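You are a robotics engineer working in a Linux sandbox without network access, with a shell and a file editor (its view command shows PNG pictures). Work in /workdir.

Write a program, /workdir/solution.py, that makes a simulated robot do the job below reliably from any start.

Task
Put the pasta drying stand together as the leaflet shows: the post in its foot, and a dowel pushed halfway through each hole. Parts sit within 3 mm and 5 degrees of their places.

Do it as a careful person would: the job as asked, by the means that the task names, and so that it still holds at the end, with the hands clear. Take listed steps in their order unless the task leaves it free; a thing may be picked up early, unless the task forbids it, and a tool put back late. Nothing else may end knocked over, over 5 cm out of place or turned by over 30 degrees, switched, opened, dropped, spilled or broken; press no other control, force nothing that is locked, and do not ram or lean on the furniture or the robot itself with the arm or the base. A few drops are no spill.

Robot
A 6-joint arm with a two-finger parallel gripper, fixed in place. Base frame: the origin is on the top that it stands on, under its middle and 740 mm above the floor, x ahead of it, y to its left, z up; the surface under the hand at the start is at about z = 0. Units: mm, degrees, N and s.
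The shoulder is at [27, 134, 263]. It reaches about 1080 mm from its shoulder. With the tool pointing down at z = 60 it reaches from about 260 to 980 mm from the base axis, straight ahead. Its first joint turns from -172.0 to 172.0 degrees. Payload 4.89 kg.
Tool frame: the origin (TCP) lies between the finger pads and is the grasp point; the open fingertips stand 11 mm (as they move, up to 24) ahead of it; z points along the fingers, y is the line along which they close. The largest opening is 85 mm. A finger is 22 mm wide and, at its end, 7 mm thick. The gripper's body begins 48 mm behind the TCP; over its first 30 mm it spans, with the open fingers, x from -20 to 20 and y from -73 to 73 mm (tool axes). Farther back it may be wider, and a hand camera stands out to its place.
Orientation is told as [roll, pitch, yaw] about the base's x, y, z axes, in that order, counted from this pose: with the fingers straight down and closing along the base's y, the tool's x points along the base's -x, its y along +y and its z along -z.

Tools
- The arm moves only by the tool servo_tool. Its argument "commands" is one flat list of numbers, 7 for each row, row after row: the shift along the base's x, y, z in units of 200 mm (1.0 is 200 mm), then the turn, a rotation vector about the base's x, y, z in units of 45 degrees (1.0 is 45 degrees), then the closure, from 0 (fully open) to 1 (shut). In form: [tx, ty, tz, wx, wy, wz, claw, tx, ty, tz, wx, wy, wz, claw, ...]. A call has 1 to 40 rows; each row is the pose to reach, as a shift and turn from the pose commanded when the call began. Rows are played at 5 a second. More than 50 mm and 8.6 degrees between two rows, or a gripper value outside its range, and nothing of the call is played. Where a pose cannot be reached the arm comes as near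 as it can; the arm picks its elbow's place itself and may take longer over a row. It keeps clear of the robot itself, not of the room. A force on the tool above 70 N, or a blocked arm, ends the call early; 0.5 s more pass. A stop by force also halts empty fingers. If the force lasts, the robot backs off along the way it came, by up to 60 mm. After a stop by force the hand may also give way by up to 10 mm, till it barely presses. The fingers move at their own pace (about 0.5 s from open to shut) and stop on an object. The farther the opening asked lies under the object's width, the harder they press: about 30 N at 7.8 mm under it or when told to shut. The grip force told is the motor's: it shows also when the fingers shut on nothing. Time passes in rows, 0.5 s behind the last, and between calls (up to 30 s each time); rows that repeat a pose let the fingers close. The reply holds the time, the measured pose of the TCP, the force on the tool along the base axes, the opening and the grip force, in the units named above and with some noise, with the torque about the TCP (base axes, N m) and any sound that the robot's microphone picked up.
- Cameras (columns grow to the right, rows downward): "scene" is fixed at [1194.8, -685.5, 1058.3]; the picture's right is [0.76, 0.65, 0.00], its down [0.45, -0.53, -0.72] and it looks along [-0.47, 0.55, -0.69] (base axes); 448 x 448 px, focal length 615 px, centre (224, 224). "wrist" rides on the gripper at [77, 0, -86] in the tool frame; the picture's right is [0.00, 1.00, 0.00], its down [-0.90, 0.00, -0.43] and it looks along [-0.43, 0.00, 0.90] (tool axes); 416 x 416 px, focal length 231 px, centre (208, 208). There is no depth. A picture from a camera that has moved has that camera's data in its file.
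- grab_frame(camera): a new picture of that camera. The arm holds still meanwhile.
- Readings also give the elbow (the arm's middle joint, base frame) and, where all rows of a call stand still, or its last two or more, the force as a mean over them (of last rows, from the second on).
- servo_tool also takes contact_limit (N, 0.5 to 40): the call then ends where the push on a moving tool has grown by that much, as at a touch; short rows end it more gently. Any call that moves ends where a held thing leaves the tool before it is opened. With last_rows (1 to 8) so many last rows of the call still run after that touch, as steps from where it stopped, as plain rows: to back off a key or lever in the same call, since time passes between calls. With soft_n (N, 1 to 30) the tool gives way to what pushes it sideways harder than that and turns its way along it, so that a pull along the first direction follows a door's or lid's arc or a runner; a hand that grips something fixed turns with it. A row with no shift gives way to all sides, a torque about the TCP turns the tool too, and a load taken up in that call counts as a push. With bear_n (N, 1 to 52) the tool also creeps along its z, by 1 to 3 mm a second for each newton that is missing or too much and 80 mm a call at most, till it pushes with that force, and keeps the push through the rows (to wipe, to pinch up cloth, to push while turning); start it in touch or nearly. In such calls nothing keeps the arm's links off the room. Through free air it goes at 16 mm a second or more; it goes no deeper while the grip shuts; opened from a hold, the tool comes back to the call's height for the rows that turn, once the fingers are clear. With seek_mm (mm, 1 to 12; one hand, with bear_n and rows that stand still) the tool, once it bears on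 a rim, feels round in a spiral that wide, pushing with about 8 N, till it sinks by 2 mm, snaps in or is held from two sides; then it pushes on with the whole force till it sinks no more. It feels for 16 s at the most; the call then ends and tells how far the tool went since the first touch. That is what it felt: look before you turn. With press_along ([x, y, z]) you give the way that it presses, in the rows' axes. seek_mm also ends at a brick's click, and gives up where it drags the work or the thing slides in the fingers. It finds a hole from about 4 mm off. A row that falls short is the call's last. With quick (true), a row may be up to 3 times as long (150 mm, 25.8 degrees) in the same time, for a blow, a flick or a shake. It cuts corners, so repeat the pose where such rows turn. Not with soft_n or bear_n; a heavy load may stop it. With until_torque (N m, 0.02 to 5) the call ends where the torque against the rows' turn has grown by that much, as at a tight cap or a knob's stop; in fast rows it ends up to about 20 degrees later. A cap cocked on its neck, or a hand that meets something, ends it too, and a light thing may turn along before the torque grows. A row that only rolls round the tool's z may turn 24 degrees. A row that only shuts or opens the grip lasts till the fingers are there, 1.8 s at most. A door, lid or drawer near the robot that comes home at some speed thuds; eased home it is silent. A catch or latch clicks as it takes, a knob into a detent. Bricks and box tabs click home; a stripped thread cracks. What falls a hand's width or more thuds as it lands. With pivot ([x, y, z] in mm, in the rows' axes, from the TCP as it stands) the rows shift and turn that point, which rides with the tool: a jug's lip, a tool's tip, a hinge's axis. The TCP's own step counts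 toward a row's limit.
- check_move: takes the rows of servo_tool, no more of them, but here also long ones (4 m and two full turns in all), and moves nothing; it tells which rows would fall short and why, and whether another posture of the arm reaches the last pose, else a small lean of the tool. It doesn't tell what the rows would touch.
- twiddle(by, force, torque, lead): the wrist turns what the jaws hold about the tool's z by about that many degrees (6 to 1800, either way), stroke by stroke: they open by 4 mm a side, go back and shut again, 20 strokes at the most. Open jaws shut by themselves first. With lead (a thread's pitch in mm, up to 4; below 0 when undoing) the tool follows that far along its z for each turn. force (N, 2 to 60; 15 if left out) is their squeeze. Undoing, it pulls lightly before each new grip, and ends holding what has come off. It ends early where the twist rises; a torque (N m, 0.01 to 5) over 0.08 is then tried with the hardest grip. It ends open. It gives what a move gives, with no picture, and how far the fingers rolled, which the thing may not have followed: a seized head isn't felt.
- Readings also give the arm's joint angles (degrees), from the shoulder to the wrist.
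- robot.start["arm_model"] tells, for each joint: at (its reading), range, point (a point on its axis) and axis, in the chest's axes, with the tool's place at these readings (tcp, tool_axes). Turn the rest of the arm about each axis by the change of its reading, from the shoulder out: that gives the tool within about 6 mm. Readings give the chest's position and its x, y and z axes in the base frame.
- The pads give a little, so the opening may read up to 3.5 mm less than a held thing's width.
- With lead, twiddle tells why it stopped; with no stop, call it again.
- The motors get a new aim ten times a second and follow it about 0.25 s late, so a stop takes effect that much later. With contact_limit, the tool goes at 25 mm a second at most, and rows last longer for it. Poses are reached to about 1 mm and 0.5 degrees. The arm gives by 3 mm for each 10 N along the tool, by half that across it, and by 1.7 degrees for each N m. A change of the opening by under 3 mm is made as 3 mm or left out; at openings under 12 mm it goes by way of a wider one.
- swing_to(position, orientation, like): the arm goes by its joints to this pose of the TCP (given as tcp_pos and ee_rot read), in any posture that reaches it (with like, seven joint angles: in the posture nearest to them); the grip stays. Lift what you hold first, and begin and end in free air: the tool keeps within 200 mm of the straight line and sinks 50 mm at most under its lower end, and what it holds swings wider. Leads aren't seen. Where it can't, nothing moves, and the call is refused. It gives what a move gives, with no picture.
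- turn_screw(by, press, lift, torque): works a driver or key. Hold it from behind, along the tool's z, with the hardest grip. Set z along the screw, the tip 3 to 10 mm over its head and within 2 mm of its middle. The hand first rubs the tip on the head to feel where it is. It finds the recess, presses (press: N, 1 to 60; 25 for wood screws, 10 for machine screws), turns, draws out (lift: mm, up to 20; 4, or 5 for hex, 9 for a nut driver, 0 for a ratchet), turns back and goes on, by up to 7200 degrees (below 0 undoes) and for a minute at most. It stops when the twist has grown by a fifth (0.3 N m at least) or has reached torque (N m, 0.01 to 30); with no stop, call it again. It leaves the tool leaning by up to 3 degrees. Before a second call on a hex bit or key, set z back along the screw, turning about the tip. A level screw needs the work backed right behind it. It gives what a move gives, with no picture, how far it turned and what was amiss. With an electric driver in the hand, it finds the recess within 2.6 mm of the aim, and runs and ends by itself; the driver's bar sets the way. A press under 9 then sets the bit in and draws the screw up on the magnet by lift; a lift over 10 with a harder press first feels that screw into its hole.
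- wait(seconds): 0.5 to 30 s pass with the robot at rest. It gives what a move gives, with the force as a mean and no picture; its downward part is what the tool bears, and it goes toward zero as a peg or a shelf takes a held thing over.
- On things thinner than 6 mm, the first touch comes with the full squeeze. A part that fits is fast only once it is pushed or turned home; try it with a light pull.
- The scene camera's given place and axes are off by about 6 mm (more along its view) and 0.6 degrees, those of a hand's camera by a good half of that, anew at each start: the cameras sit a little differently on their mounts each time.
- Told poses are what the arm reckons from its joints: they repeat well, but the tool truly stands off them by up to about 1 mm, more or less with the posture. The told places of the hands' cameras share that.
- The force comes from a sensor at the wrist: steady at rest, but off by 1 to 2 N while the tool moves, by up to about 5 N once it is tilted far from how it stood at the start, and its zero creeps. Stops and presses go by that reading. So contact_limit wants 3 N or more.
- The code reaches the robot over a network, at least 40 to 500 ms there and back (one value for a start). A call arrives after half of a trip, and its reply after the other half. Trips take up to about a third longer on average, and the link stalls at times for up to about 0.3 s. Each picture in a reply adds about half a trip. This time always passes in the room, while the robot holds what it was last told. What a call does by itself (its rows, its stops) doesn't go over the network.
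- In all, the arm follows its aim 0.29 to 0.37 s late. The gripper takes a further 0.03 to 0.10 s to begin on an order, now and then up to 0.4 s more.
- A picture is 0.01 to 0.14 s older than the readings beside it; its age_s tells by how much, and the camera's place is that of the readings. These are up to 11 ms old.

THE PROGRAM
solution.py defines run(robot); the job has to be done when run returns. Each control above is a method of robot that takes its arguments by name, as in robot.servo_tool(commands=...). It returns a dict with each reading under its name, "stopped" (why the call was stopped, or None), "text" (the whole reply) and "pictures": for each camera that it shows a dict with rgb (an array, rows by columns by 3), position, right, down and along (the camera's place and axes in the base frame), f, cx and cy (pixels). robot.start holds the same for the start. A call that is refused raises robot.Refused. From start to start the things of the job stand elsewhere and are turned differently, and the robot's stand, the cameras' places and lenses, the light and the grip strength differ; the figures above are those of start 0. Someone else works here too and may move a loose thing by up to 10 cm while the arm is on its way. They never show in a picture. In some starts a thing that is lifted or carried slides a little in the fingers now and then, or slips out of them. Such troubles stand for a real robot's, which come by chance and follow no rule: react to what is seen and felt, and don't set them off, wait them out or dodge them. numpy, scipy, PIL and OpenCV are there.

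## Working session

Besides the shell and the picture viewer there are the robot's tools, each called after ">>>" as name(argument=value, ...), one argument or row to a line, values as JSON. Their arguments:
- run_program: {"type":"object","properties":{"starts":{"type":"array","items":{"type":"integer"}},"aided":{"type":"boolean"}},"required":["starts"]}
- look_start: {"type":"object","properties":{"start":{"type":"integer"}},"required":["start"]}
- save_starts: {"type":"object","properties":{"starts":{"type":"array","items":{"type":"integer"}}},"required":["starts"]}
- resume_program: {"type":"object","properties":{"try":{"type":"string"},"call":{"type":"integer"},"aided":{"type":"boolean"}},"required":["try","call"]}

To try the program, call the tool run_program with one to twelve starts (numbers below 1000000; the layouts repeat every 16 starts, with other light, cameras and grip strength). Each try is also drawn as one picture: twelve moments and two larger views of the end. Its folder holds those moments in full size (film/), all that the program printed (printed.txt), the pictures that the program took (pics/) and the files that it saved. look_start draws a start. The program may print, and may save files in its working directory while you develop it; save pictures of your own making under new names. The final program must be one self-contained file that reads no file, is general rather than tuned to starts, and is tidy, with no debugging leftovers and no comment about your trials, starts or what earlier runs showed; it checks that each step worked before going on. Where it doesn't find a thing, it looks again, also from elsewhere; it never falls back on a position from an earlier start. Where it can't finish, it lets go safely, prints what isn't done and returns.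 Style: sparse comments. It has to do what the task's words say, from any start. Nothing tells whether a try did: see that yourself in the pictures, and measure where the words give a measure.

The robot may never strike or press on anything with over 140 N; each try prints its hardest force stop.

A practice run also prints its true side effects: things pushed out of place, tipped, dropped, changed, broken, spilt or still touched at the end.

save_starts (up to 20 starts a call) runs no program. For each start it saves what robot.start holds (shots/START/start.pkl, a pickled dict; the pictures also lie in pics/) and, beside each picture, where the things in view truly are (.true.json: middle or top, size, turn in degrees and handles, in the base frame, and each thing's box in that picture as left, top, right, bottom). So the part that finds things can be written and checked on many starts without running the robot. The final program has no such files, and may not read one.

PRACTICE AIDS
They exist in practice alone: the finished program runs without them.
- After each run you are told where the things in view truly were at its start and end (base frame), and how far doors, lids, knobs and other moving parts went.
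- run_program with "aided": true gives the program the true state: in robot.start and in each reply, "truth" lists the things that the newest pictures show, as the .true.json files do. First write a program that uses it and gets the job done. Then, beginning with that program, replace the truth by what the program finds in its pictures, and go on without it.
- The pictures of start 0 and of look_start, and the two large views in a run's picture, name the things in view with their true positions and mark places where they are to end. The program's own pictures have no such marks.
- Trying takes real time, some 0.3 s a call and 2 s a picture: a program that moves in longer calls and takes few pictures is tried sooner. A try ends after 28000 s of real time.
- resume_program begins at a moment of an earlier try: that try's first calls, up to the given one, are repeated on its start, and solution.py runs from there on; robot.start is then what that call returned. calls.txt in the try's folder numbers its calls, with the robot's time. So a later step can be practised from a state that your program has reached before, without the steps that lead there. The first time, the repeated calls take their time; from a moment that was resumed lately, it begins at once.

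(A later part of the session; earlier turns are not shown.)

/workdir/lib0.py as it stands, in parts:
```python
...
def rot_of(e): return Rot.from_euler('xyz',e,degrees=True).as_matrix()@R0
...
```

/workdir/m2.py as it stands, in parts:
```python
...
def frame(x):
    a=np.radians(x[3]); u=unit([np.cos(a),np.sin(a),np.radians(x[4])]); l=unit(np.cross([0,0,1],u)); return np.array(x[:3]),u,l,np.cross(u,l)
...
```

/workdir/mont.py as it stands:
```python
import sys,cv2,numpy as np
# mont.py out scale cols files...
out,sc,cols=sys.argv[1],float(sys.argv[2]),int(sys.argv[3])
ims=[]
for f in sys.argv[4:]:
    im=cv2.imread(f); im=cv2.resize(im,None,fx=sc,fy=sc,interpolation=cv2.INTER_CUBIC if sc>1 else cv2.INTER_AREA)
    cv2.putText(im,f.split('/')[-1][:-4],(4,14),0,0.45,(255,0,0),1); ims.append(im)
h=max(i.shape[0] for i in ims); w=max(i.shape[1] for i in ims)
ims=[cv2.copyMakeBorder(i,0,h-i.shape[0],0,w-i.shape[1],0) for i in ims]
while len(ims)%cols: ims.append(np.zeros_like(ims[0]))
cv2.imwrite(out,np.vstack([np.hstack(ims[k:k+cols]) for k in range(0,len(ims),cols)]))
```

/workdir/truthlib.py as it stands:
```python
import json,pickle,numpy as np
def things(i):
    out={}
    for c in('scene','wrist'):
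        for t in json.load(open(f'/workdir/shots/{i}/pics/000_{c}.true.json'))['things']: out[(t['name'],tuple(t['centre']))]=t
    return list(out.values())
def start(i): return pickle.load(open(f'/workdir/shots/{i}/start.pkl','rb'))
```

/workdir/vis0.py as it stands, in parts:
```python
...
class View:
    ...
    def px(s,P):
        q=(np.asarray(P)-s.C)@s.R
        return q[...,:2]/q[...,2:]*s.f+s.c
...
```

```bash
cd /workdir; cat m1.py; echo ------; cat m2.py; echo -----; cat solution.py; ls runs; ls shots/0 shots/0/pics; cat shots/0/pics/000_scene.true.json | head -c 3000
```

```text
import pickle; from vis0 import *
np.set_printoptions(precision=2,suppress=True,linewidth=200)
L=pickle.load(open('runs/004_start0/log.pkl','rb'))
for t,r,w in L[:24:2]:
    R=rot_of(r['ee_rot']); print(R.T@(w['position']-np.array(r['tcp_pos'])),np.degrees(Rot.from_matrix(CAM_R.T@R.T@np.column_stack([w['right'],w['down'],w['along']])).as_rotvec()),w['age_s'])
V=[View(l[2]) for l in L[:8]]
def foot(x):
    c=np.array([x[0],x[1],x[3]]); a=np.radians(np.arange(0,360,4.)); e=np.stack([np.cos(a),np.sin(a),0*a],1)
    P=[c+e*x[4]];N=[e]
    for k in range(4):
        b=np.radians(x[2]+90*k); n=np.array([np.cos(b),np.sin(b),0]); t=np.array([-n[1],n[0],0])
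        s=np.linspace(-7,7,8)[:,None]; P.append(c+n*x[5]+t*s); N.append(np.tile(-n,(8,1)))
    return np.vstack(P),np.vstack(N)
x=np.array([587,197,-1,28,84.5,11.]+[0.]*6)
for reach in (10,6,3,2,2):
    obs=[]
    for v in V:
        v.mount(x[6:]); P,N=foot(x); uv=v.px(P); T=np.cross(N,[0,0,1.]); tg=v.px(P+T)-uv; n=np.stack([-tg[:,1],tg[:,0]],1); n/=np.linalg.norm(n,axis=1,keepdims=True)
        n*=np.sign(((v.px(P+N)-uv)*n).sum(1))[:,None]
        d,st=edge(v.rgb[...,2]+v.rgb[...,1]*.5,uv,n,reach)
        ok=(st>4)&(uv.min(1)>4)&(uv.max(1)<412)&((uv[:,1]<225)|((abs(uv[:,0]-208)<60)&(uv[:,1]<340)))
        obs.append((ok,(uv+n*d[:,None])[ok],n[ok]))
    def res(x,sp=False):
        P,_=foot(x); o=[((v.mount(x[6:]).px(P[ok])-q)*n).sum(1) for v,(ok,q,n) in zip(V,obs)]
        return o if sp else np.concatenate(o)
    x=least_squares(res,x,loss='soft_l1',f_scale=0.3).x
    print(reach,x,[round(float(np.median(abs(r))),2) for r in res(x,1)])
np.save('m1.npy',x)
for v,(ok,q,n) in zip(V,obs):
    def r1(y):
        z=x.copy(); z[:2]+=y[:2]; z[3]+=y[2]; z[2]+=y[3]; P,_=foot(z); return ((v.px(P[ok])-q)*n).sum(1)
    print(least_squares(r1,np.zeros(4),loss='soft_l1',f_scale=.3).x)
------
import pickle; from vis0 import *
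np.set_printoptions(precision=2,suppress=True,linewidth=200)
L=pickle.load(open('runs/004_start0/log.pkl','rb'))
m=np.load('m1.npy')[6:]
V={i:View(L[i][2]).mount(m) for i in range(8,20)}
for v in V.values(): v.C=v.C+[.9,0,.1]
def frame(x):
    a=np.radians(x[3]); u=unit([np.cos(a),np.sin(a),np.radians(x[4])]); l=unit(np.cross([0,0,1],u)); return np.array(x[:3]),u,l,np.cross(u,l)
def limb(x,v):
    c,u,l,w=frame(x); d=v.C-c; d=d-u*(d@u); D=np.linalg.norm(d); d/=D; t=np.cross(u,d); k=x[5]/D
    s=np.linspace(-110,110,45)[:,None]; P=[];N=[]
    for sg in(1,-1):
        n=d*k+sg*t*np.sqrt(1-k*k); P.append(c+u*s+n*x[5]); N.append(np.tile(n,(45,1)))
    return np.vstack(P),np.vstack(N),u
x=np.array([648,-54,17,-44,0,17.])
for reach in (8,4,2,2):
    obs=[]
    for v in V.values():
        P,N,u=limb(x,v); uv=v.px(P); tg=v.px(P+u)-uv; n=np.stack([-tg[:,1],tg[:,0]],1); n/=np.linalg.norm(n,axis=1,keepdims=True)
        n*=np.sign(((v.px(P+N)-uv)*n).sum(1))[:,None]
        d,st=edge(-(v.rgb[...,1]-0.4*v.rgb[...,0]),uv,n,reach)
        ok=(st>3)&(uv.min(1)>4)&(uv.max(1)<412)&((uv[:,1]<225)|((abs(uv[:,0]-208)<60)&(uv[:,1]<340)))
        obs.append((ok,(uv+n*d[:,None])[ok],n[ok]))
    def res(x,sp=False):
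        o=[((v.px(limb(x,v)[0][ok])-q)*n).sum(1) for v,(ok,q,n) in zip(V.values(),obs)]
        return o if sp else np.concatenate(o+[[(x[0]-648)*.719-(x[1]+54)*.695]])
    x=least_squares(res,x,loss='soft_l1',f_scale=0.3).x
print(reach,x,[round(float(np.median(abs(r))),2) for r in res(x,1)])
np.save('m2.npy',x)
c,u,l,w=frame(x)
rows=[]
K=6
for i,r in ((9,17),(10,17),(11,17),(12,17),(18,17)):
    v=V[i]; s,th=np.meshgrid(np.arange(-20,150,1/K),np.radians(np.arange(-100,100,360/(2*np.pi*17*K))))
    P=c+s[...,None]*u+r*(np.cos(th)[...,None]*w+np.sin(th)[...,None]*l); uv=v.px(P).astype(np.float32)
    im=cv2.remap(v.rgb,uv[...,0],uv[...,1],cv2.INTER_CUBIC); im=(255*(np.clip(im,0,255)/255)**.55).astype(np.uint8)[...,::-1].copy()
    for a in range(-20,150,10): cv2.line(im,((a+20)*K,0),((a+20)*K,6),(255,0,0)); cv2.putText(im,str(a),((a+20)*K,18),0,.4,(255,0,0))
    for a in range(-90,100,30): y=int((a+100)/360*2*np.pi*17*K); cv2.line(im,(0,y),(8,y),(255,0,0)); cv2.putText(im,str(a),(10,y+4),0,.4,(255,0,0))
    rows.append(im)
cv2.imwrite('view/a.png',np.vstack(rows[:3]))
# end features on the plane through the axis
rows=[]
for i,s0 in ((13,-150),(19,-150),(12,100)):
    v=V[i]; s,t=np.meshgrid(np.arange(s0,s0+50,.1),np.arange(-22,22,.1))
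    P=c+s[...,None]*u+t[...,None]*l+(w*10 if s0<0 else 0); uv=v.px(P).astype(np.float32)
    im=cv2.remap(v.rgb,uv[...,0],uv[...,1],cv2.INTER_CUBIC); im=(255*(np.clip(im,0,255)/255)**.55).astype(np.uint8)[...,::-1].copy()
    for a in range(0,50,5): cv2.line(im,(a*10,0),(a*10,8),(255,0,0)); cv2.putText(im,str(a+s0),(a*10,18),0,.35,(255,0,0))
    for a in range(-20,21,5): cv2.line(im,(0,a*10+220),(8,a*10+220),(255,0,0))
    rows.append(im)
cv2.imwrite('view/b.png',np.hstack(rows))
-----
import sys; sys.path.insert(0,'/workdir')
from lib0 import *
np.set_printoptions(precision=2,suppress=True,linewidth=200)
def Rz(a): return Rot.from_euler('z',a,degrees=True).as_matrix()
def Ry(a): return Rot.from_euler('y',a,degrees=True).as_matrix()
def az(a): return np.array([np.cos(np.radians(a)),np.sin(np.radians(a)),0])
def run(robot):
    a=Arm(robot); log=[]; f=open('out.txt','w'); c=np.array([393,-391,127.])
    R=Rz(-111)@Ry(-25)@R0
    a.p=c+az(-111)*(-192)-12*R[:,2]; a.R=R; a.claw=1
    a.go([(a.p-25*az(-111),R)]); Y=-126
    def pose(d,th,dz=0,dl=0,yaw=0):
        B=Rz(Y+yaw)@Ry(th); R=B@Ry(-25)@R0
        return c+[0,0,dz+0.7]+B@[d-172,dl,0]-12*R[:,2],R
    def truth():
        g=robot.grab_frame(camera='wrist'); log.append(('p',a.last,g['pictures']['wrist'],g['truth'])); return {t['name']:t for t in g['truth'] if t['name']!='dowel' or t['centre'][2]>30}
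    def wr():
        r=robot.wait(seconds=0.6); B=Rz(Y); M=np.array(r['mean force']); 
        T=np.array(r['ft_torque'])+np.cross(a.R[:,2]*0.135,np.array(r['ft_force'])-M)
        return np.r_[B.T@M,B.T@T]
    for k,th,dz,dl,yaw in ((0,2,0.5,0,0),(0,0,.5,0,0),(0,4.5,.5,0,0),(0,2,.5,0,2.5),(0,2,.5,0,-2.5),(0,2,3,0,0),(5,2,.5,0,0),(5,0,.5,0,0),(5,4.5,.5,0,0),(5,2,.5,0,2.5),(5,2,.5,0,-2.5),(5,2,3,0,0)):
        t=truth(); c[:2]=t['round foot']['centre'][:2]; c[2]=127+24*k; Y=t['round foot']['yaw']-(30 if k else 0)
        print('trial',k,th,dz,dl,yaw,[(v['centre'],v['yaw'],v['tilt']) for k,v in t.items() if k in('drilled post',)],file=f)
        a.go([pose(-45,th,dz,dl,yaw)]); a.go([pose(-28,th,dz,dl,yaw)]); w0=wr(); truth(); out=[]
        for d in (-21,-10,0,9,16,22,28,36,46):
            a.go([pose(d,th,dz,dl,yaw)],step=5); w=wr()-w0
            out.append('%d:%.1f,%.1f,%.1f|%d,%d'%(d,*w[:3],1000*w[4]+w[2]*(167-d)-w[0]*11,1000*w[5]-w[1]*(167-d)))
            if w[0]<-1.7: break
        print('  ',' '.join(out),file=f,flush=True)
        a.go([pose(d-3,th,dz,dl,yaw),pose(d-6,-1.5,.5,dl,0),pose(-20,-1.5,.5,dl,0),pose(-45,-1.5,.5,dl,0)],step=5)
    pickle.dump(log,open('log.pkl','wb'))
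002_start1
003_start0
004_start0
005_start1
006_start1
007_start1
008_start1
009_start1
010_start1
shots/0:
pics
start.pkl

shots/0/pics:
000_scene.json
000_scene.png
000_scene.true.json
000_wrist.json
000_wrist.png
000_wrist.true.json
{"time_s": 0.0, "things": [{"name": "round foot", "centre": [587.0, 197.0, 14.0], "size": [169.0, 169.0, 28.0], "yaw": 179.0, "tilt": 0, "foot_top_z": [0.0, 28.0], "box": [234, 196, 304, 252]}, {"name": "drilled post", "centre": [648.0, -54.0, 17.0], "size": [34.0, 34.0, 285.0], "yaw": 46.0, "tilt": 90, "foot_top_z": [-1.0, 35.0], "box": [208, 246, 234, 354]}, {"name": "dowel", "centre": [344.0, 51.0, 21.0], "size": [260.0, 10.0, 10.0], "yaw": 20.0, "tilt": 8, "foot_top_z": [15.0, 27.0], "box": [107, 194, 204, 222]}, {"name": "dowel", "centre": [327.0, 95.0, 21.0], "size": [260.0, 10.0, 10.0], "yaw": 20.0, "tilt": 8, "foot_top_z": [15.0, 27.0], "box": [116, 183, 211, 210]}, {"name": "dowel", "centre": [312.0, 137.0, 21.0], "size": [260.0, 10.0, 10.0], "yaw": 20.0, "tilt": 8, "foot_top_z": [15.0, 27.0], "box": [124, 172, 218, 198]}, {"name": "dowel", "centre": [851.0, -8.0, 21.0], "size": [260.0, 10.0, 10.0], "yaw": 1.0, "tilt": 8, "foot_top_z": [15.0, 27.0], "box": [259, 299, 368, 369]}, {"name": "dowel", "centre": [850.0, 39.0, 21.0], "size": [260.0, 10.0, 10.0], "yaw": 1.0, "tilt": 8, "foot_top_z": [15.0, 27.0], "box": [272, 286, 380, 353]}, {"name": "dowel", "centre": [850.0, 84.0, 21.0], "size": [260.0, 10.0, 10.0], "yaw": 1.0, "tilt": 8, "foot_top_z": [15.0, 27.0], "box": [284, 274, 391, 338]}, {"name": "leaflet", "centre": [241.0, 337.0, 133.0], "size": [420.0, 193.0, 265.0], "yaw": -2.0, "tilt": 0, "foot_top_z": [0.0, 265.0], "box": [126, 28, 280, 194]}, {"name": "dowel rest", "centre": [327.0, 94.0, 11.0], "size": [180.0, 124.0, 22.0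], "yaw": 20.0, "tilt": 0, "foot_top_z": [0.0, 22.0], "box": [120, 175, 205, 226]}, {"name": "post block", "centre": [740.0, 205.0, 13.0], "size": [90.0, 90.0, 26.0], "yaw": 0.0, "tilt": 0, "foot_top_z": [0.0, 26.0], "box": [296, 230, 350, 275]}]}
```

```bash
cd /workdir; python3 mont.py view/a.png 1 4 $(for i in 0 1 2 3 4 5 6 7; do echo shots/$i/pics/000_scene.png; done); python3 mont.py view/b.png 1 4 $(for i in 8 9 10 11 12 13 14 15; do echo shots/$i/pics/000_scene.png; done); python3 - <<'E'
import sys; sys.path.insert(0,'/workdir')
from truthlib import *
for i in range(16):
    T={}
    for j in (i,i+16,i+32):
        if j<36:
            for t in things(j): T[(t['name'],tuple(t['centre']))]=t
    print('L',i,start(i)['tcp_pos'],start(i)['ee_rot'])
    for t in sorted(T.values(),key=lambda t:t['name']):
        if t['name']!='dowel': print('    ',t['name'],t['centre'],t['yaw'],t['tilt'],t['size'] if t['name'] not in('round foot','drilled post','dowel rest','post block') else '')
    print('    dowels',[(int(t['centre'][0]),int(t['centre'][1]),int(t['yaw'])) for t in T.values() if t['name']=='dowel'])
E
```

```text
L 0 [413.9, 225.6, 272.1] [0.0, 0.0, 0.0]
     dowel rest [327.0, 94.0, 11.0] 20.0 0 
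     dowel rest [850.0, 38.0, 11.0] 1.0 0 
     drilled post [648.0, -54.0, 17.0] 46.0 90 
     leaflet [241.0, 337.0, 133.0] -2.0 0 [420.0, 193.0, 265.0]
     leaflet [243.0, 335.0, 133.0] 0.0 0 [420.0, 193.0, 265.0]
     post block [740.0, 205.0, 13.0] 0.0 0 
     round foot [587.0, 197.0, 14.0] 179.0 0 
    dowels [(344, 51, 20), (327, 95, 20), (312, 137, 20), (851, -8, 1), (850, 39, 1), (850, 84, 1)]
L 1 [562.5, -1.1, 261.1] [0.0, 0.0, 0.0]
     dowel rest [387.0, -73.0, 11.0] 114.0 0 
     drilled post [525.0, -237.0, 143.0] 35.0 0 
     post block [251.0, -258.0, 13.0] 135.0 0 
     round foot [393.0, -391.0, 14.0] -126.0 0 
    dowels [(712, -489, 136), (680, -524, 136), (649, -556, 136), (430, -54, 114), (387, -73, 114), (346, -91, 114)]
L 2 [33.1, -505.9, 291.7] [0.0, 0.0, 0.0]
     dowel rest [184.0, -317.0, 11.0] 102.0 0 
     dowel rest [217.0, -841.0, 11.0] 102.0 0 
     drilled post [-103.0, -414.0, 17.0] 5.0 90 
     leaflet [-171.0, -810.0, 133.0] 82.0 0 [420.0, 193.0, 265.0]
     post block [-5.0, -360.0, 13.0] 90.0 0 
     round foot [112.0, -574.0, 14.0] 78.0 0 
    dowels [(262, -832, 102), (216, -841, 102), (172, -850, 102), (230, -307, 102), (183, -317, 102), (140, -326, 102), (263, -832, 102), (173, -850, 102), (184, -317, 102)]
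L 3 [167.1, -485.5, 281.5] [-0.1, 0.0, 0.0]
     dowel rest [325.0, -132.0, 11.0] 135.0 0 
     dowel rest [666.0, -369.0, 11.0] 166.0 0 
     drilled post [440.0, -31.0, 17.0] -127.0 90 
     leaflet [371.0, -712.0, 133.0] 138.0 0 [420.0, 193.0, 265.0]
     orzo jar [-88.0, -329.0, 63.0] 145.0 0 [86.0, 86.0, 125.0]
     post block [251.0, -258.0, 13.0] 135.0 0 
     round foot [540.0, -581.0, 14.0] -136.0 0 
    dowels [(678, -324, 166), (666, -370, 166), (656, -413, 166), (358, -99, 135), (325, -133, 135), (293, -164, 135), (655, -413, 166)]
L 4 [33.0, -593.1, 308.7] [0.0, 0.0, 0.0]
     dowel rest [171.0, -839.0, 11.0] 74.0 0 
     drilled post [19.0, -447.0, 17.0] 90.0 90 
     leaflet [-124.0, -830.0, 133.0] 86.0 0 [420.0, 193.0, 265.0]
     post block [-5.0, -360.0, 13.0] 90.0 0 
     round foot [125.0, -552.0, 14.0] -81.0 0 
    dowels [(216, -851, 74), (171, -839, 74), (127, -827, 74), (266, -246, 101), (219, -255, 101), (176, -263, 101)]
L 5 [256.4, -525.9, 275.1] [0.1, 0.0, 0.2]
     dowel rest [143.0, -310.0, 11.0] 90.0 0 
     dowel rest [160.0, -838.0, 11.0] 97.0 0 
     drilled post [242.0, -289.0, 17.0] 177.0 90 
     post block [-5.0, -360.0, 13.0] 90.0 0 
     round foot [196.0, -569.0, 14.0] -171.0 0 
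    dowels [(206, -833, 97), (159, -838, 97), (115, -844, 97), (189, -310, 90), (142, -310, 90), (97, -310, 90)]
L 6 [-2.9, -533.1, 352.9] [0.0, 0.0, 0.0]
     dowel rest [142.0, -300.0, 11.0] 100.0 0 
     drilled post [-28.0, -589.0, 17.0] 79.0 90 
     post block [-5.0, -360.0, 13.0] 90.0 0 
     round foot [223.0, -566.0, 14.0] 86.0 0 
    dowels [(254, -821, 119), (213, -844, 119), (174, -866, 119), (188, -291, 100), (142, -300, 100), (98, -308, 100)]
L 7 [482.6, 104.9, 313.9] [0.0, 0.0, 0.0]
     dowel rest [342.0, 233.0, 11.0] 165.0 0 
     dowel rest [342.0, 232.0, 11.0] 165.0 0 
     drilled post [448.0, -201.0, 17.0] 46.0 90 
     post block [360.0, -5.0, 13.0] 180.0 0 
     round foot [555.0, 17.0, 14.0] -73.0 0 
     round foot [555.0, 16.0, 14.0] -73.0 0 
    dowels [(808, 247, -163), (822, 201, -163), (836, 159, -163), (354, 278, 165), (341, 232, 165), (330, 189, 165), (809, 246, -163), (823, 201, -163), (836, 158, -163), (354, 277, 165), (342, 232, 165)]
L 8 [682.5, -196.0, 353.1] [0.1, -0.2, 0.0]
     drilled post [267.0, -344.0, 17.0] 9.0 90 
     round foot [5.0, -553.0, 14.0] -92.0 0 
    dowels [(132, -839, 89), (84, -838, 88), (40, -837, 89), (183, -294, 90), (136, -294, 90), (91, -294, 90), (85, -838, 89)]
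L 9 [534.1, -258.2, 333.2] [-0.1, -0.1, 0.0]
     dowel rest [227.0, -230.0, 11.0] 84.0 0 
     drilled post [-53.0, -414.0, 17.0] -152.0 90 
     leaflet [-164.0, -838.0, 133.0] 103.0 0 [420.0, 193.0, 265.0]
     round foot [143.0, -531.0, 14.0] 83.0 0 
     round foot [144.0, -531.0, 14.0] 83.0 0 
    dowels [(267, -788, 81), (220, -780, 81), (176, -773, 81), (273, -235, 84), (226, -230, 84), (182, -225, 84), (221, -780, 81), (177, -773, 81)]
L 10 [759.4, 189.8, 155.6] [0.1, -0.1, 0.0]
     drilled post [686.0, -30.0, 17.0] 165.0 90 
     durum flour bag [1070.0, 185.0, 90.0] -8.0 0 [117.0, 81.0, 180.0]
     leaflet [372.0, 115.0, 133.0] -3.0 0 [420.0, 193.0, 265.0]
     orzo jar [930.0, 195.0, 63.0] 10.0 0 [86.0, 86.0, 125.0]
     post block [740.0, -95.0, 13.0] 0.0 0 
     round foot [537.0, -108.0, 14.0] -83.0 0 
    dowels [(312, -385, -10), (320, -339, -10), (328, -295, -10), (854, -313, -9), (861, -266, -9), (869, -222, -9)]
L 11 [16.7, -587.3, 349.2] [0.0, 0.0, 0.2]
     dowel rest [60.0, -787.0, 11.0] 102.0 0 
     drilled post [173.0, -525.0, 17.0] 49.0 90 
     leaflet [-176.0, -867.0, 133.0] 88.0 0 [420.0, 193.0, 265.0]
     post block [-5.0, -360.0, 13.0] 90.0 0 
     round foot [7.0, -538.0, 14.0] 91.0 0 
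    dowels [(106, -777, 102), (59, -787, 102), (16, -796, 102), (293, -280, 86), (246, -277, 86), (201, -274, 86), (105, -777, 102), (15, -796, 102)]
L 12 [-161.5, 587.9, 316.4] [0.0, 0.0, 0.0]
     dowel rest [33.0, 351.0, 11.0] -131.0 0 
     drilled post [508.0, 479.0, 17.0] 139.0 90 
     leaflet [660.0, 353.0, 133.0] -144.0 0 [420.0, 193.0, 265.0]
     orzo jar [329.0, -88.0, 63.0] -125.0 0 [86.0, 86.0, 125.0]
     post block [258.0, 251.0, 13.0] -135.0 0 
     round foot [278.0, 494.0, 14.0] 69.0 0 
    dowels [(460, 735, -136), (493, 701, -136), (525, 669, -136), (-2, 382, -131), (33, 350, -131), (67, 321, -131)]
L 13 [533.3, 360.9, 283.1] [0.0, 0.1, -0.1]
     dowel rest [300.0, 244.0, 11.0] 175.0 0 
     drilled post [582.0, -15.0, 17.0] -78.0 90 
     leaflet [705.0, -217.0, 133.0] -176.0 0 [420.0, 193.0, 265.0]
     post block [360.0, -5.0, 13.0] 180.0 0 
     round foot [562.0, 171.0, 14.0] -157.0 0 
    dowels [(863, 144, -174), (867, 97, -174), (872, 53, -174), (303, 291, 175), (300, 244, 175), (296, 199, 175)]
L 14 [760.3, 90.9, 155.3] [0.0, 0.0, 0.0]
     dowel rest [825.0, -231.0, 11.0] 2.0 0 
     drilled post [780.0, -345.0, 17.0] 71.0 90 
     durum flour bag [1070.0, 185.0, 90.0] -8.0 0 [117.0, 81.0, 180.0]
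     leaflet [418.0, 11.0, 133.0] -6.0 0 [420.0, 193.0, 265.0]
     orzo jar [930.0, 195.0, 63.0] 10.0 0 [86.0, 86.0, 125.0]
     post block [740.0, -95.0, 13.0] 0.0 0 
     round foot [533.0, -296.0, 14.0] -22.0 0 
    dowels [(271, -396, 3), (269, -349, 3), (267, -304, 3), (827, -277, 2), (825, -230, 2), (824, -185, 2)]
L 15 [404.5, 395.1, 295.3] [0.0, 0.0, -0.1]
     dowel rest [495.0, 652.0, 11.0] -123.0 0 
     drilled post [367.0, 223.0, 17.0] -46.0 90 
     leaflet [766.0, 508.0, 133.0] -144.0 0 [420.0, 193.0, 265.0]
     orzo jar [329.0, -88.0, 63.0] -125.0 0 [86.0, 86.0, 125.0]
     post block [258.0, 251.0, 13.0] -135.0 0 
     round foot [317.0, 460.0, 14.0] -29.0 0 
    dowels [(456, 678, -123), (495, 652, -123), (532, 627, -123), (19, 394, -142), (48, 357, -142), (75, 321, -142), (533, 627, -123)]
```

View /workdir/view/a.png

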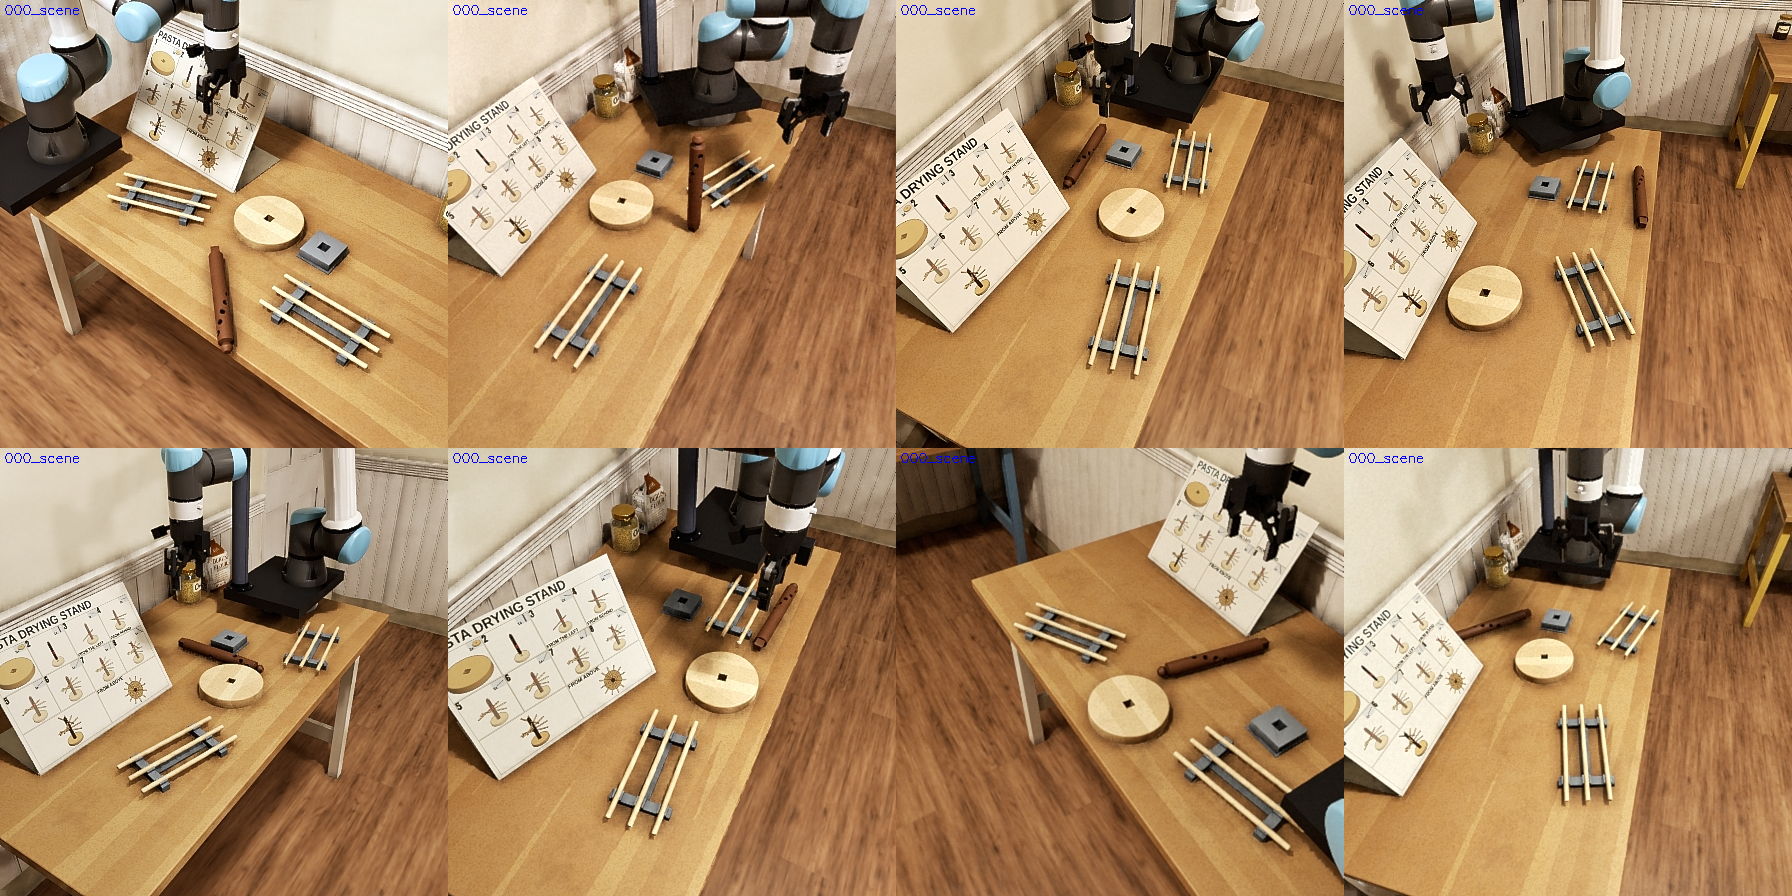

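View /workdir/view/b.png

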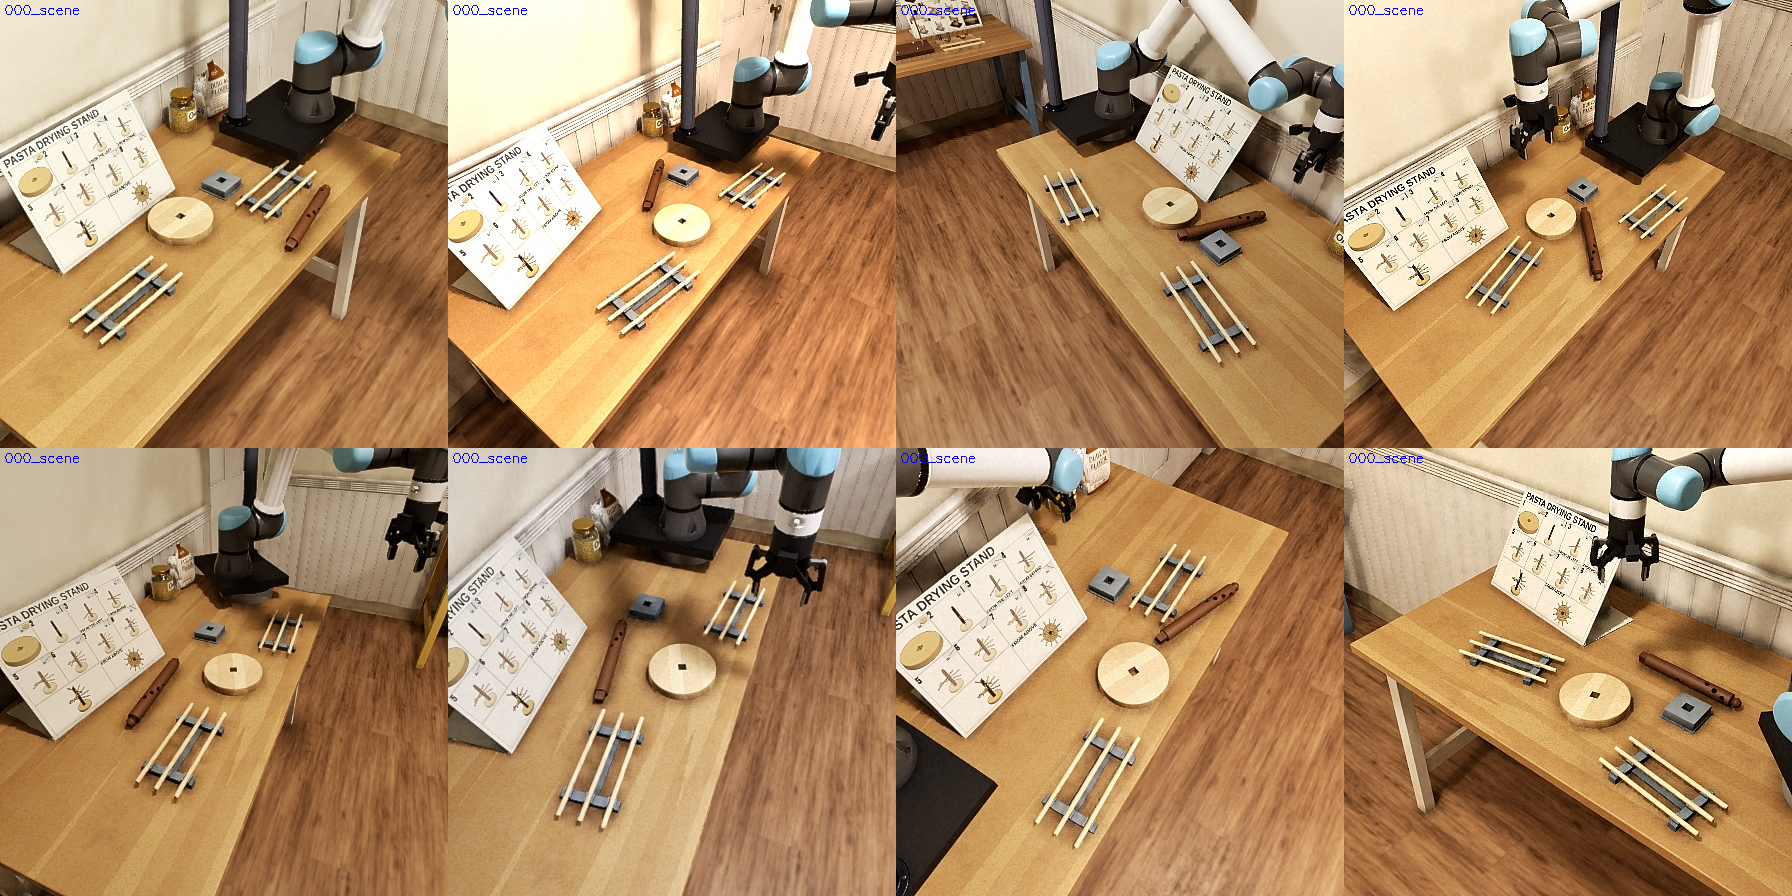

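```bash
cd /workdir; python3 - <<'E'
import sys; sys.path.insert(0,'/workdir')
from truthlib import *
s=start(0); print(s.keys()); print(s['arm_model'])
for i in range(0,36,3): s=start(i); print(i,s['chest position'],s['joint angles'],s['pictures']['wrist']['f'],s['pictures']['scene']['f'],np.round(s['pictures']['scene']['position']), s['arm_model']['joints'][0]['point'] if 'joints' in s['arm_model'] else '')
print(start(0)['pictures']['wrist'].keys(), start(0)['pictures']['wrist']['right'], start(0)['pictures']['wrist']['position'])
E
```

```text
dict_keys(['stopped', 'text', 'time_s', 'tcp_pos', 'ee_rot', 'ft_force', 'ft_torque', 'grip_width', 'grasp_force', 'joint angles', 'elbow', 'chest position', 'chest axes', 'pictures', 'arm_model'])
{'at': [13.9, -7.46, 0.0, 123.21, 115.72, 89.98, 13.89], 'range': [[-170.0, 170.0], [-95.0, 112.0], [0.0, 0.0], [2.0, 164.0], [-66.0, 273.0], [-170.0, 170.0], [-175.0, 175.0]], 'point': [[60.0, 0.0, 0.0], [26.8, 134.0, 0.0], [26.8, 134.0, 0.0], [4.7, -6.5, 421.4], [347.5, 78.4, 251.1], [316.9, 201.6, 251.1], [414.0, 225.7, 151.1]], 'axis': [[0.0, 0.0, 1.0], [-0.2403, 0.9707, 0.0], [0.0, 0.0, 0.0], [-0.2403, 0.9707, 0.0], [0.2403, -0.9707, 0.0], [-0.9707, -0.2403, 0.0005], [-0.0005, 0.0002, -1.0]], 'slides': [False, False, False, False, False, False, False], 'tcp': [413.9, 225.7, 9.0], 'tool_axes': [[-1.0, -0.0002, 0.0005], [-0.0002, 1.0, 0.0002], [-0.0005, 0.0002, -1.0]]}
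0 [0.0, 0.2, 263.1] [13.9, -7.5, 0.0, 123.2, 115.7, 90.0, 13.9] 230.8 615.4 [1195. -686. 1058.] 
3 [0.1, -0.0, 263.1] [-93.2, 3.0, 0.0, 111.7, 114.8, 90.0, -93.2] 230.8 375.5 [1097. -698.  740.] 
6 [-0.0, -0.1, 262.9] [-111.2, 5.2, 0.0, 98.3, 103.4, 90.0, -111.2] 230.8 502.7 [619.   9. 822.] 
9 [-0.0, 0.1, 263.0] [-42.9, 6.3, 0.0, 100.1, 106.5, 90.0, -43.0] 230.8 363.3 [  600. -1197.   744.] 
12 [0.0, 0.1, 263.1] [98.3, 18.8, 0.0, 87.1, 105.9, 90.0, 98.3] 230.8 360.9 [ 622. 1247.  661.] 
15 [0.1, 0.0, 263.0] [34.1, 5.9, 0.0, 106.3, 112.2, 90.0, 34.2] 230.8 615.4 [-766.  625. 1002.] 
18 [-0.0, 0.2, 263.1] [-83.1, 15.4, 0.0, 100.6, 116.0, 90.0, -83.1] 230.8 410.7 [  385. -1164.   908.] 
21 [-0.2, 0.0, 263.1] [-83.7, 18.1, 0.0, 89.2, 107.3, 90.0, -83.8] 230.8 449.2 [  315. -1199.   849.] 
24 [-0.0, -0.0, 262.9] [-62.3, 14.2, 0.0, 89.7, 103.9, 90.0, -62.4] 230.8 469.6 [  554. -1234.   650.] 
27 [-0.1, 0.0, 263.1] [-27.6, 21.5, 0.0, 77.9, 99.4, 90.0, -27.6] 230.8 541.0 [  675. -1327.  1309.] 
30 [-0.0, -0.1, 263.0] [-9.0, -5.3, 0.0, 116.3, 111.0, 90.0, -9.0] 230.8 453.3 [  58. -643.  877.] 
33 [0.0, -0.1, 262.9] [-14.1, 11.5, 0.0, 98.6, 110.1, 90.0, -14.1] 230.8 431.5 [1271. -502.  625.] 
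dict_keys(['position', 'right', 'down', 'along', 'f', 'cx', 'cy', 'age_s', 'rgb']) [-1.8e-03  1.0e+00  7.0e-04] [336.1 225.8 358.3]
```

```bash
mkdir -p /workdir/src; cd /workdir; cat > src/p0_head.py <<'E'
"""Assembles the pasta drying stand: the post into its foot, then a dowel halfway through each hole."""
import itertools

import cv2
import numpy as np
from scipy.ndimage import map_coordinates
from scipy.optimize import least_squares
from scipy.spatial.transform import Rotation

# The parts, in mm. The post's frame: origin at its middle, z to the knob, x along the lowest hole.
FOOT_R, FOOT_TOP, SOCKET = 85.0, 28.0, 10.25
POST_R, POST_HALF, SHOULDER, TENON = 17.0, 142.5, -119.5, 10.0
SEAT_Z = FOOT_TOP - SHOULDER
HOLES = [(-20.5 + 24.0 * k, 30.0 * k) for k in range(6)]
DOWEL_R, DOWEL_HALF, REST_Z = 5.0, 130.0, 21.0

# The hand, in the tool frame.
DOWN = np.diag([-1.0, 1.0, -1.0])
CAMERA_AT = np.array([77.0, 0.0, -86.0])
FULL_OPENING = 85.0
X, Y, Z = np.eye(3)


class Trouble(Exception):
    """A step that did not work."""


def unit(v):
    return v / np.linalg.norm(v, axis=-1, keepdims=True)


def heading(degrees):
    a = np.radians(degrees)
    return np.stack([np.cos(a), np.sin(a), 0 * a], -1)


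def azimuth(v):
    return np.degrees(np.arctan2(v[1], v[0]))


def wrap(angle, period=360.0):
    return (angle + period / 2) % period - period / 2


def turn(degrees):
    """The rotation matrix of a rotation vector in degrees."""
    return cv2.Rodrigues(np.radians(np.asarray(degrees, float)))[0]


def turn_between(a, b):
    return np.degrees(Rotation.from_matrix(b[:3, :3] @ a[:3, :3].T).as_rotvec())


def pose(position=(0, 0, 0), rotation=np.eye(3)):
    T = np.eye(4)
    T[:3, :3], T[:3, 3] = rotation, position
    return T


def shifted(T, shift):
    return pose(T[:3, 3] + shift, T[:3, :3])


def turned(T, degrees, about):
    R = turn(degrees)
    return pose(about + R @ (T[:3, 3] - about), R @ T[:3, :3])


def place(T, points):
    return np.asarray(points) @ T[:3, :3].T + T[:3, 3]


def inverse(T):
    return np.linalg.inv(T)


def level_pose(position, yaw):
    return pose(position, turn(yaw * Z))


def line(start, end, step=35.0, angle=7.0):
    """Poses along the straight way from start (left out) to end."""
    shift, spin = end[:3, 3] - start[:3, 3], turn_between(start, end)
    n = max(1, int(np.ceil(max(np.linalg.norm(shift) / step, np.linalg.norm(spin) / angle))))
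    return [pose(start[:3, 3] + shift * i / n, turn(spin * i / n) @ start[:3, :3]) for i in range(1, n + 1)]


E
cat > src/p1_kin.py <<'E'
class Kinematics:
    """The arm in its elbow-up posture."""

    def __init__(self, start):
        model = start["arm_model"]
        at, point, axis = (np.array(model[key], float) for key in ("at", "point", "axis"))
        limits = np.delete(np.array(model["range"], float), 2, 0)
        self.low, self.high = limits[:, 0] + 4, limits[:, 1] - 4
        self.low[2], self.low[4], self.high[4] = 14, 20, 160
        self.base = point[0] + [0, 0, start["chest position"][2]]
        local = (point - point[0]) @ turn(at[0] * Z)
        self.side_upper, self.side_fore, self.side_wrist = local[1, 1], local[3, 1], local[6, 1]
        self.upper = np.linalg.norm((local[3] - local[1])[::2])
        self.fore = np.linalg.norm((local[4] - local[3])[::2])
        self.wrist = abs((point[6] - point[5]) @ axis[5])
        self.hand = abs((np.array(model["tcp"]) - point[5]) @ axis[6])

    def forward(self, q):
        """Tool poses and the arm's key points for an array of joint angles."""
        q = np.radians(np.atleast_2d(q))
        out = heading(np.degrees(q[:, 0]))
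        side = np.cross(Z, out)
        pitch = q[:, 1] + q[:, 2] - q[:, 3]

        def leaning(angle):
            return out * np.sin(angle)[:, None] + Z * np.cos(angle)[:, None]

        elbow = self.base + self.upper * leaning(q[:, 1])
        forearm_end = elbow + self.fore * leaning(q[:, 1] + q[:, 2])
        centre = forearm_end + self.wrist * leaning(pitch + np.pi / 2) + self.side_wrist * side
        inner = Rotation.from_euler("YXZ", np.column_stack([pitch, np.pi / 2 - q[:, 4], -q[:, 5]]))
        T = np.tile(np.eye(4), (len(q), 1, 1))
        T[:, :3, :3] = (Rotation.from_rotvec(q[:, :1] * Z) * inner).as_matrix() @ DOWN
        T[:, :3, 3] = centre + self.hand * T[:, :3, 2]
        return T, dict(shoulder=self.base + self.side_upper * side, elbow=elbow + self.side_upper * side,
                       fore=elbow + self.side_fore * side, wrist1=forearm_end + self.side_fore * side,
                       wrist2=forearm_end + self.side_wrist * side, wrist3=centre)

    def solve(self, T):
        """Joint angles for an array of tool poses; rows of NaN where one is out of reach."""
        T = np.reshape(T, (-1, 4, 4))
        w = T[:, :3, 3] - self.hand * T[:, :3, 2] - self.base
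        with np.errstate(invalid="ignore"):
            reach = np.sqrt(w[:, 0] ** 2 + w[:, 1] ** 2 - self.side_wrist ** 2)
            q1 = np.arctan2(w[:, 1], w[:, 0]) - np.arctan2(self.side_wrist, np.nan_to_num(reach))
            inner = Rotation.from_rotvec(-q1[:, None] * Z).as_matrix() @ T[:, :3, :3] @ DOWN
            pitch = np.arctan2(inner[:, 0, 2], inner[:, 2, 2])
            q5 = np.pi / 2 + np.arcsin(np.clip(inner[:, 1, 2], -1, 1))
            q6 = -np.arctan2(inner[:, 1, 0], inner[:, 1, 1])
            r, z = reach - self.wrist * np.cos(pitch), w[:, 2] + self.wrist * np.sin(pitch)
            q3 = np.arccos((r * r + z * z - self.upper ** 2 - self.fore ** 2) / (2 * self.upper * self.fore))
            q2 = np.arctan2(r, z) - np.arctan2(self.fore * np.sin(q3), self.upper + self.fore * np.cos(q3))
            q = np.degrees(np.column_stack([wrap(q1, 2 * np.pi), q2, q3, q2 + q3 - pitch, q5, q6]))
            q[~(np.all((q >= self.low) & (q <= self.high), 1) & (reach > 110))] = np.nan
        return q


E
cat > build.sh <<'E'
#!/bin/sh
cd /workdir; cat src/p*.py > full.py
E
chmod +x build.sh; ./build.sh; python3 - <<'E'
import sys; sys.path.insert(0,'/workdir')
from truthlib import *
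from full import *
from lib0 import rot_of
import pickle
np.set_printoptions(precision=2,suppress=True,linewidth=200)
for i in range(0,36,5):
    s=start(i); K=Kinematics(s); T=pose(s['tcp_pos'],rot_of(s['ee_rot'])); q=K.solve(T)
    print(q[0]-np.delete(s['joint angles'],2), np.abs(K.forward(q)[0][0]-T).max(), K.forward(q)[1]['fore'][0]-s['elbow'])
print(vars(K))
for f in ('004_start0','006_start1'):
  L=pickle.load(open('runs/%s/log.pkl'%f,'rb'))
  for l in L[::3]:
    s=l[1]; T=pose(s['tcp_pos'],rot_of(s['ee_rot'])); print(K.solve(T)[0]-np.delete(s['joint angles'],2),s['joint angles'])
E
```

```text
[-0.01 -0.01  0.05  0.04  0.   -0.01] 8.526512829121202e-14 [-0.7  -0.56  0.36]
[ 0.06  0.    0.    0.01 -0.01 -0.04] 1.1368683772161603e-13 [ 0.26  0.29 -0.33]
[-0.02 -0.04 -0.04 -0.07  0.01 -0.02] 8.526512829121202e-14 [ 0.24  0.02 -0.47]
[-0.01  0.04  0.02  0.06  0.   -0.01] 1.7053025658242404e-13 [ 0.51  0.38 -0.22]
[ 0.    0.01 -0.03  0.04  0.04  0.11] 2.2737367544323206e-13 [-0.32 -0.06  0.61]
[-0.04  0.08 -0.16 -0.12 -0.03 -0.04] 1.1368683772161603e-13 [ 0.2   0.19 -0.37]
[-0.04 -0.04  0.08  0.04  0.   -0.04] 8.526512829121202e-14 [0.11 0.03 0.28]
[-0.   -0.04  0.03  0.08  0.    0.  ] 1.1368683772161603e-13 [ 0.21 -0.12 -0.5 ]
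{'low': array([-166.,  -91.,   14.,  -62.,   20., -171.]), 'high': array([166., 108., 160., 269., 160., 171.]), 'base': array([ 60.,   0., 263.]), 'side_upper': np.float64(137.97698952235385), 'side_fore': np.float64(6.959401404606587), 'side_wrist': np.float64(133.93999091242526), 'upper': np.float64(425.01735447368304), 'fore': np.float64(392.00464274201323), 'wrist': np.float64(100.04041999999997), 'hand': np.float64(242.05912)}
[ 0.02  0.   -0.02  0.09  0.    0.02] [6.3, 26.6, 0.0, 105.7, 132.2, 90.0, 6.3]
[-0.04 -0.04  0.07 -0.03  0.02 -0.07] [-2.6, 21.2, 0.0, 115.8, 136.2, 70.0, -92.7]
[ 0.02 -0.02 -0.04 -0.07 -0.02  0.04] [9.1, 21.9, 0.0, 133.5, 185.0, 94.5, 7.8]
[-0.03 -0.03  0.09  0.04  0.03  0.  ] [-12.8, 46.1, 0.0, 85.1, 125.1, 100.2, -58.4]
[-0.01  0.03  0.03  0.04  0.07 -0.  ] [-15.0, 50.6, 0.0, 75.9, 120.8, 100.5, -60.4]
[-0.    0.04 -0.08  0.02  0.07 -0.05] [7.0, 50.0, 0.0, 81.5, 93.5, 116.4, -29.7]
[ 0.06 -0.   -0.03 -0.1  -0.03  0.  ] [-23.8, 44.7, 0.0, 83.6, 119.5, 86.9, 19.9]
[ 0.07  0.04 -0.02  0.03  0.    0.04] [-8.9, 39.9, 0.0, 110.1, 177.4, 85.8, -7.7]
[-0.02 -0.07  0.08  0.08  0.05 -0.01] [-14.1, 5.3, 0.0, 106.8, 114.6, 89.1, -14.1]
[ 0.   -0.01  0.02 -0.02  0.07  0.02] [-14.1, 5.3, 0.0, 106.8, 114.6, 89.1, -14.1]
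[ 0.02  0.01  0.04 -0.03 -0.01  0.02] [-48.2, -1.1, 0.0, 118.4, 132.4, 116.4, 59.2]
[0.   0.02 0.03 0.06 0.01 0.05] [-9.9, 16.5, 0.0, 152.8, 183.9, 110.5, 53.3]
[ 0.   -0.07 -0.05 -0.07 -0.07  0.07] [-9.9, 2.9, 0.0, 151.2, 168.6, 110.5, 53.3]
[ 0.02 -0.01  0.04  0.03  0.02 -0.02] [-30.2, 15.4, 0.0, 130.3, 150.2, 114.4, 79.9]
```

```bash
cd /workdir; cat > lay.py <<'E'
import sys; sys.path.insert(0,'/workdir')
from truthlib import *
import os
def layout(i):
    T={}
    for j in range(i%16,80,16):
        if os.path.exists(f'/workdir/shots/{j}'):
            for t in things(j):
                k=[k for k in T if k[0]==t['name'] and np.linalg.norm(np.subtract(k[1],t['centre']))<8]
                if not k: T[(t['name'],tuple(t['centre']))]=t
    out={}
    for t in T.values(): out.setdefault(t['name'],[]).append(t)
    return out
# wall: direction of the normal pointing into the wall, offset
WALL={0:(90,545),1:(-135,345),2:(180,345),3:(-135,345),4:(180,345),5:(180,345),6:(180,345),7:(-90,345),8:(180,345),9:(180,345),10:(90,245),11:(180,345),12:(-45,345),13:(-90,345),14:(90,245),15:(-45,345)}
E
python3 - <<'E'
import sys; sys.path.insert(0,'/workdir')
from lay import *
from full import *
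from vis0 import View
ims=[]
for i in (0,16,10,26,12,15,31,2):
    s=start(i); v=View(s['pictures']['scene']); l=layout(i)['leaflet'][0]
    T=level_pose([*l['centre'][:2],0],l['yaw'])
    im=cv2.resize(s['pictures']['scene']['rgb'][:,:,::-1],None,fx=2,fy=2,interpolation=cv2.INTER_CUBIC)
    def pl(P,c): cv2.polylines(im,[np.round((v.px(place(T,P))+.25)*2).astype(np.int32)],True,c,1)
    pl([[-210,-96,0],[210,-96,0],[210,96,0],[-210,96,0]],(255,0,0))
    pl([[-210,-96,0],[210,-96,0],[210,60,265],[-210,60,265]],(0,0,255))
    a,o=WALL[i%16]; n=heading(a); t=np.cross(Z,n); c=place(T,[0,0,0]); p=c+n*(o-c@n)
    cv2.polylines(im,[np.round((v.px([p-t*500,p+t*500])+.25)*2).astype(np.int32)],False,(0,160,0),1)
    c=np.round(v.px(place(T,[0,0,100]))*2).astype(int); x,y=np.clip(c-250,0,896-500); ims.append(im[y:y+500,x:x+500])
cv2.imwrite('view/a.png',np.vstack([np.hstack(ims[:4]),np.hstack(ims[4:])]))
E
```

```text
(no output)
```

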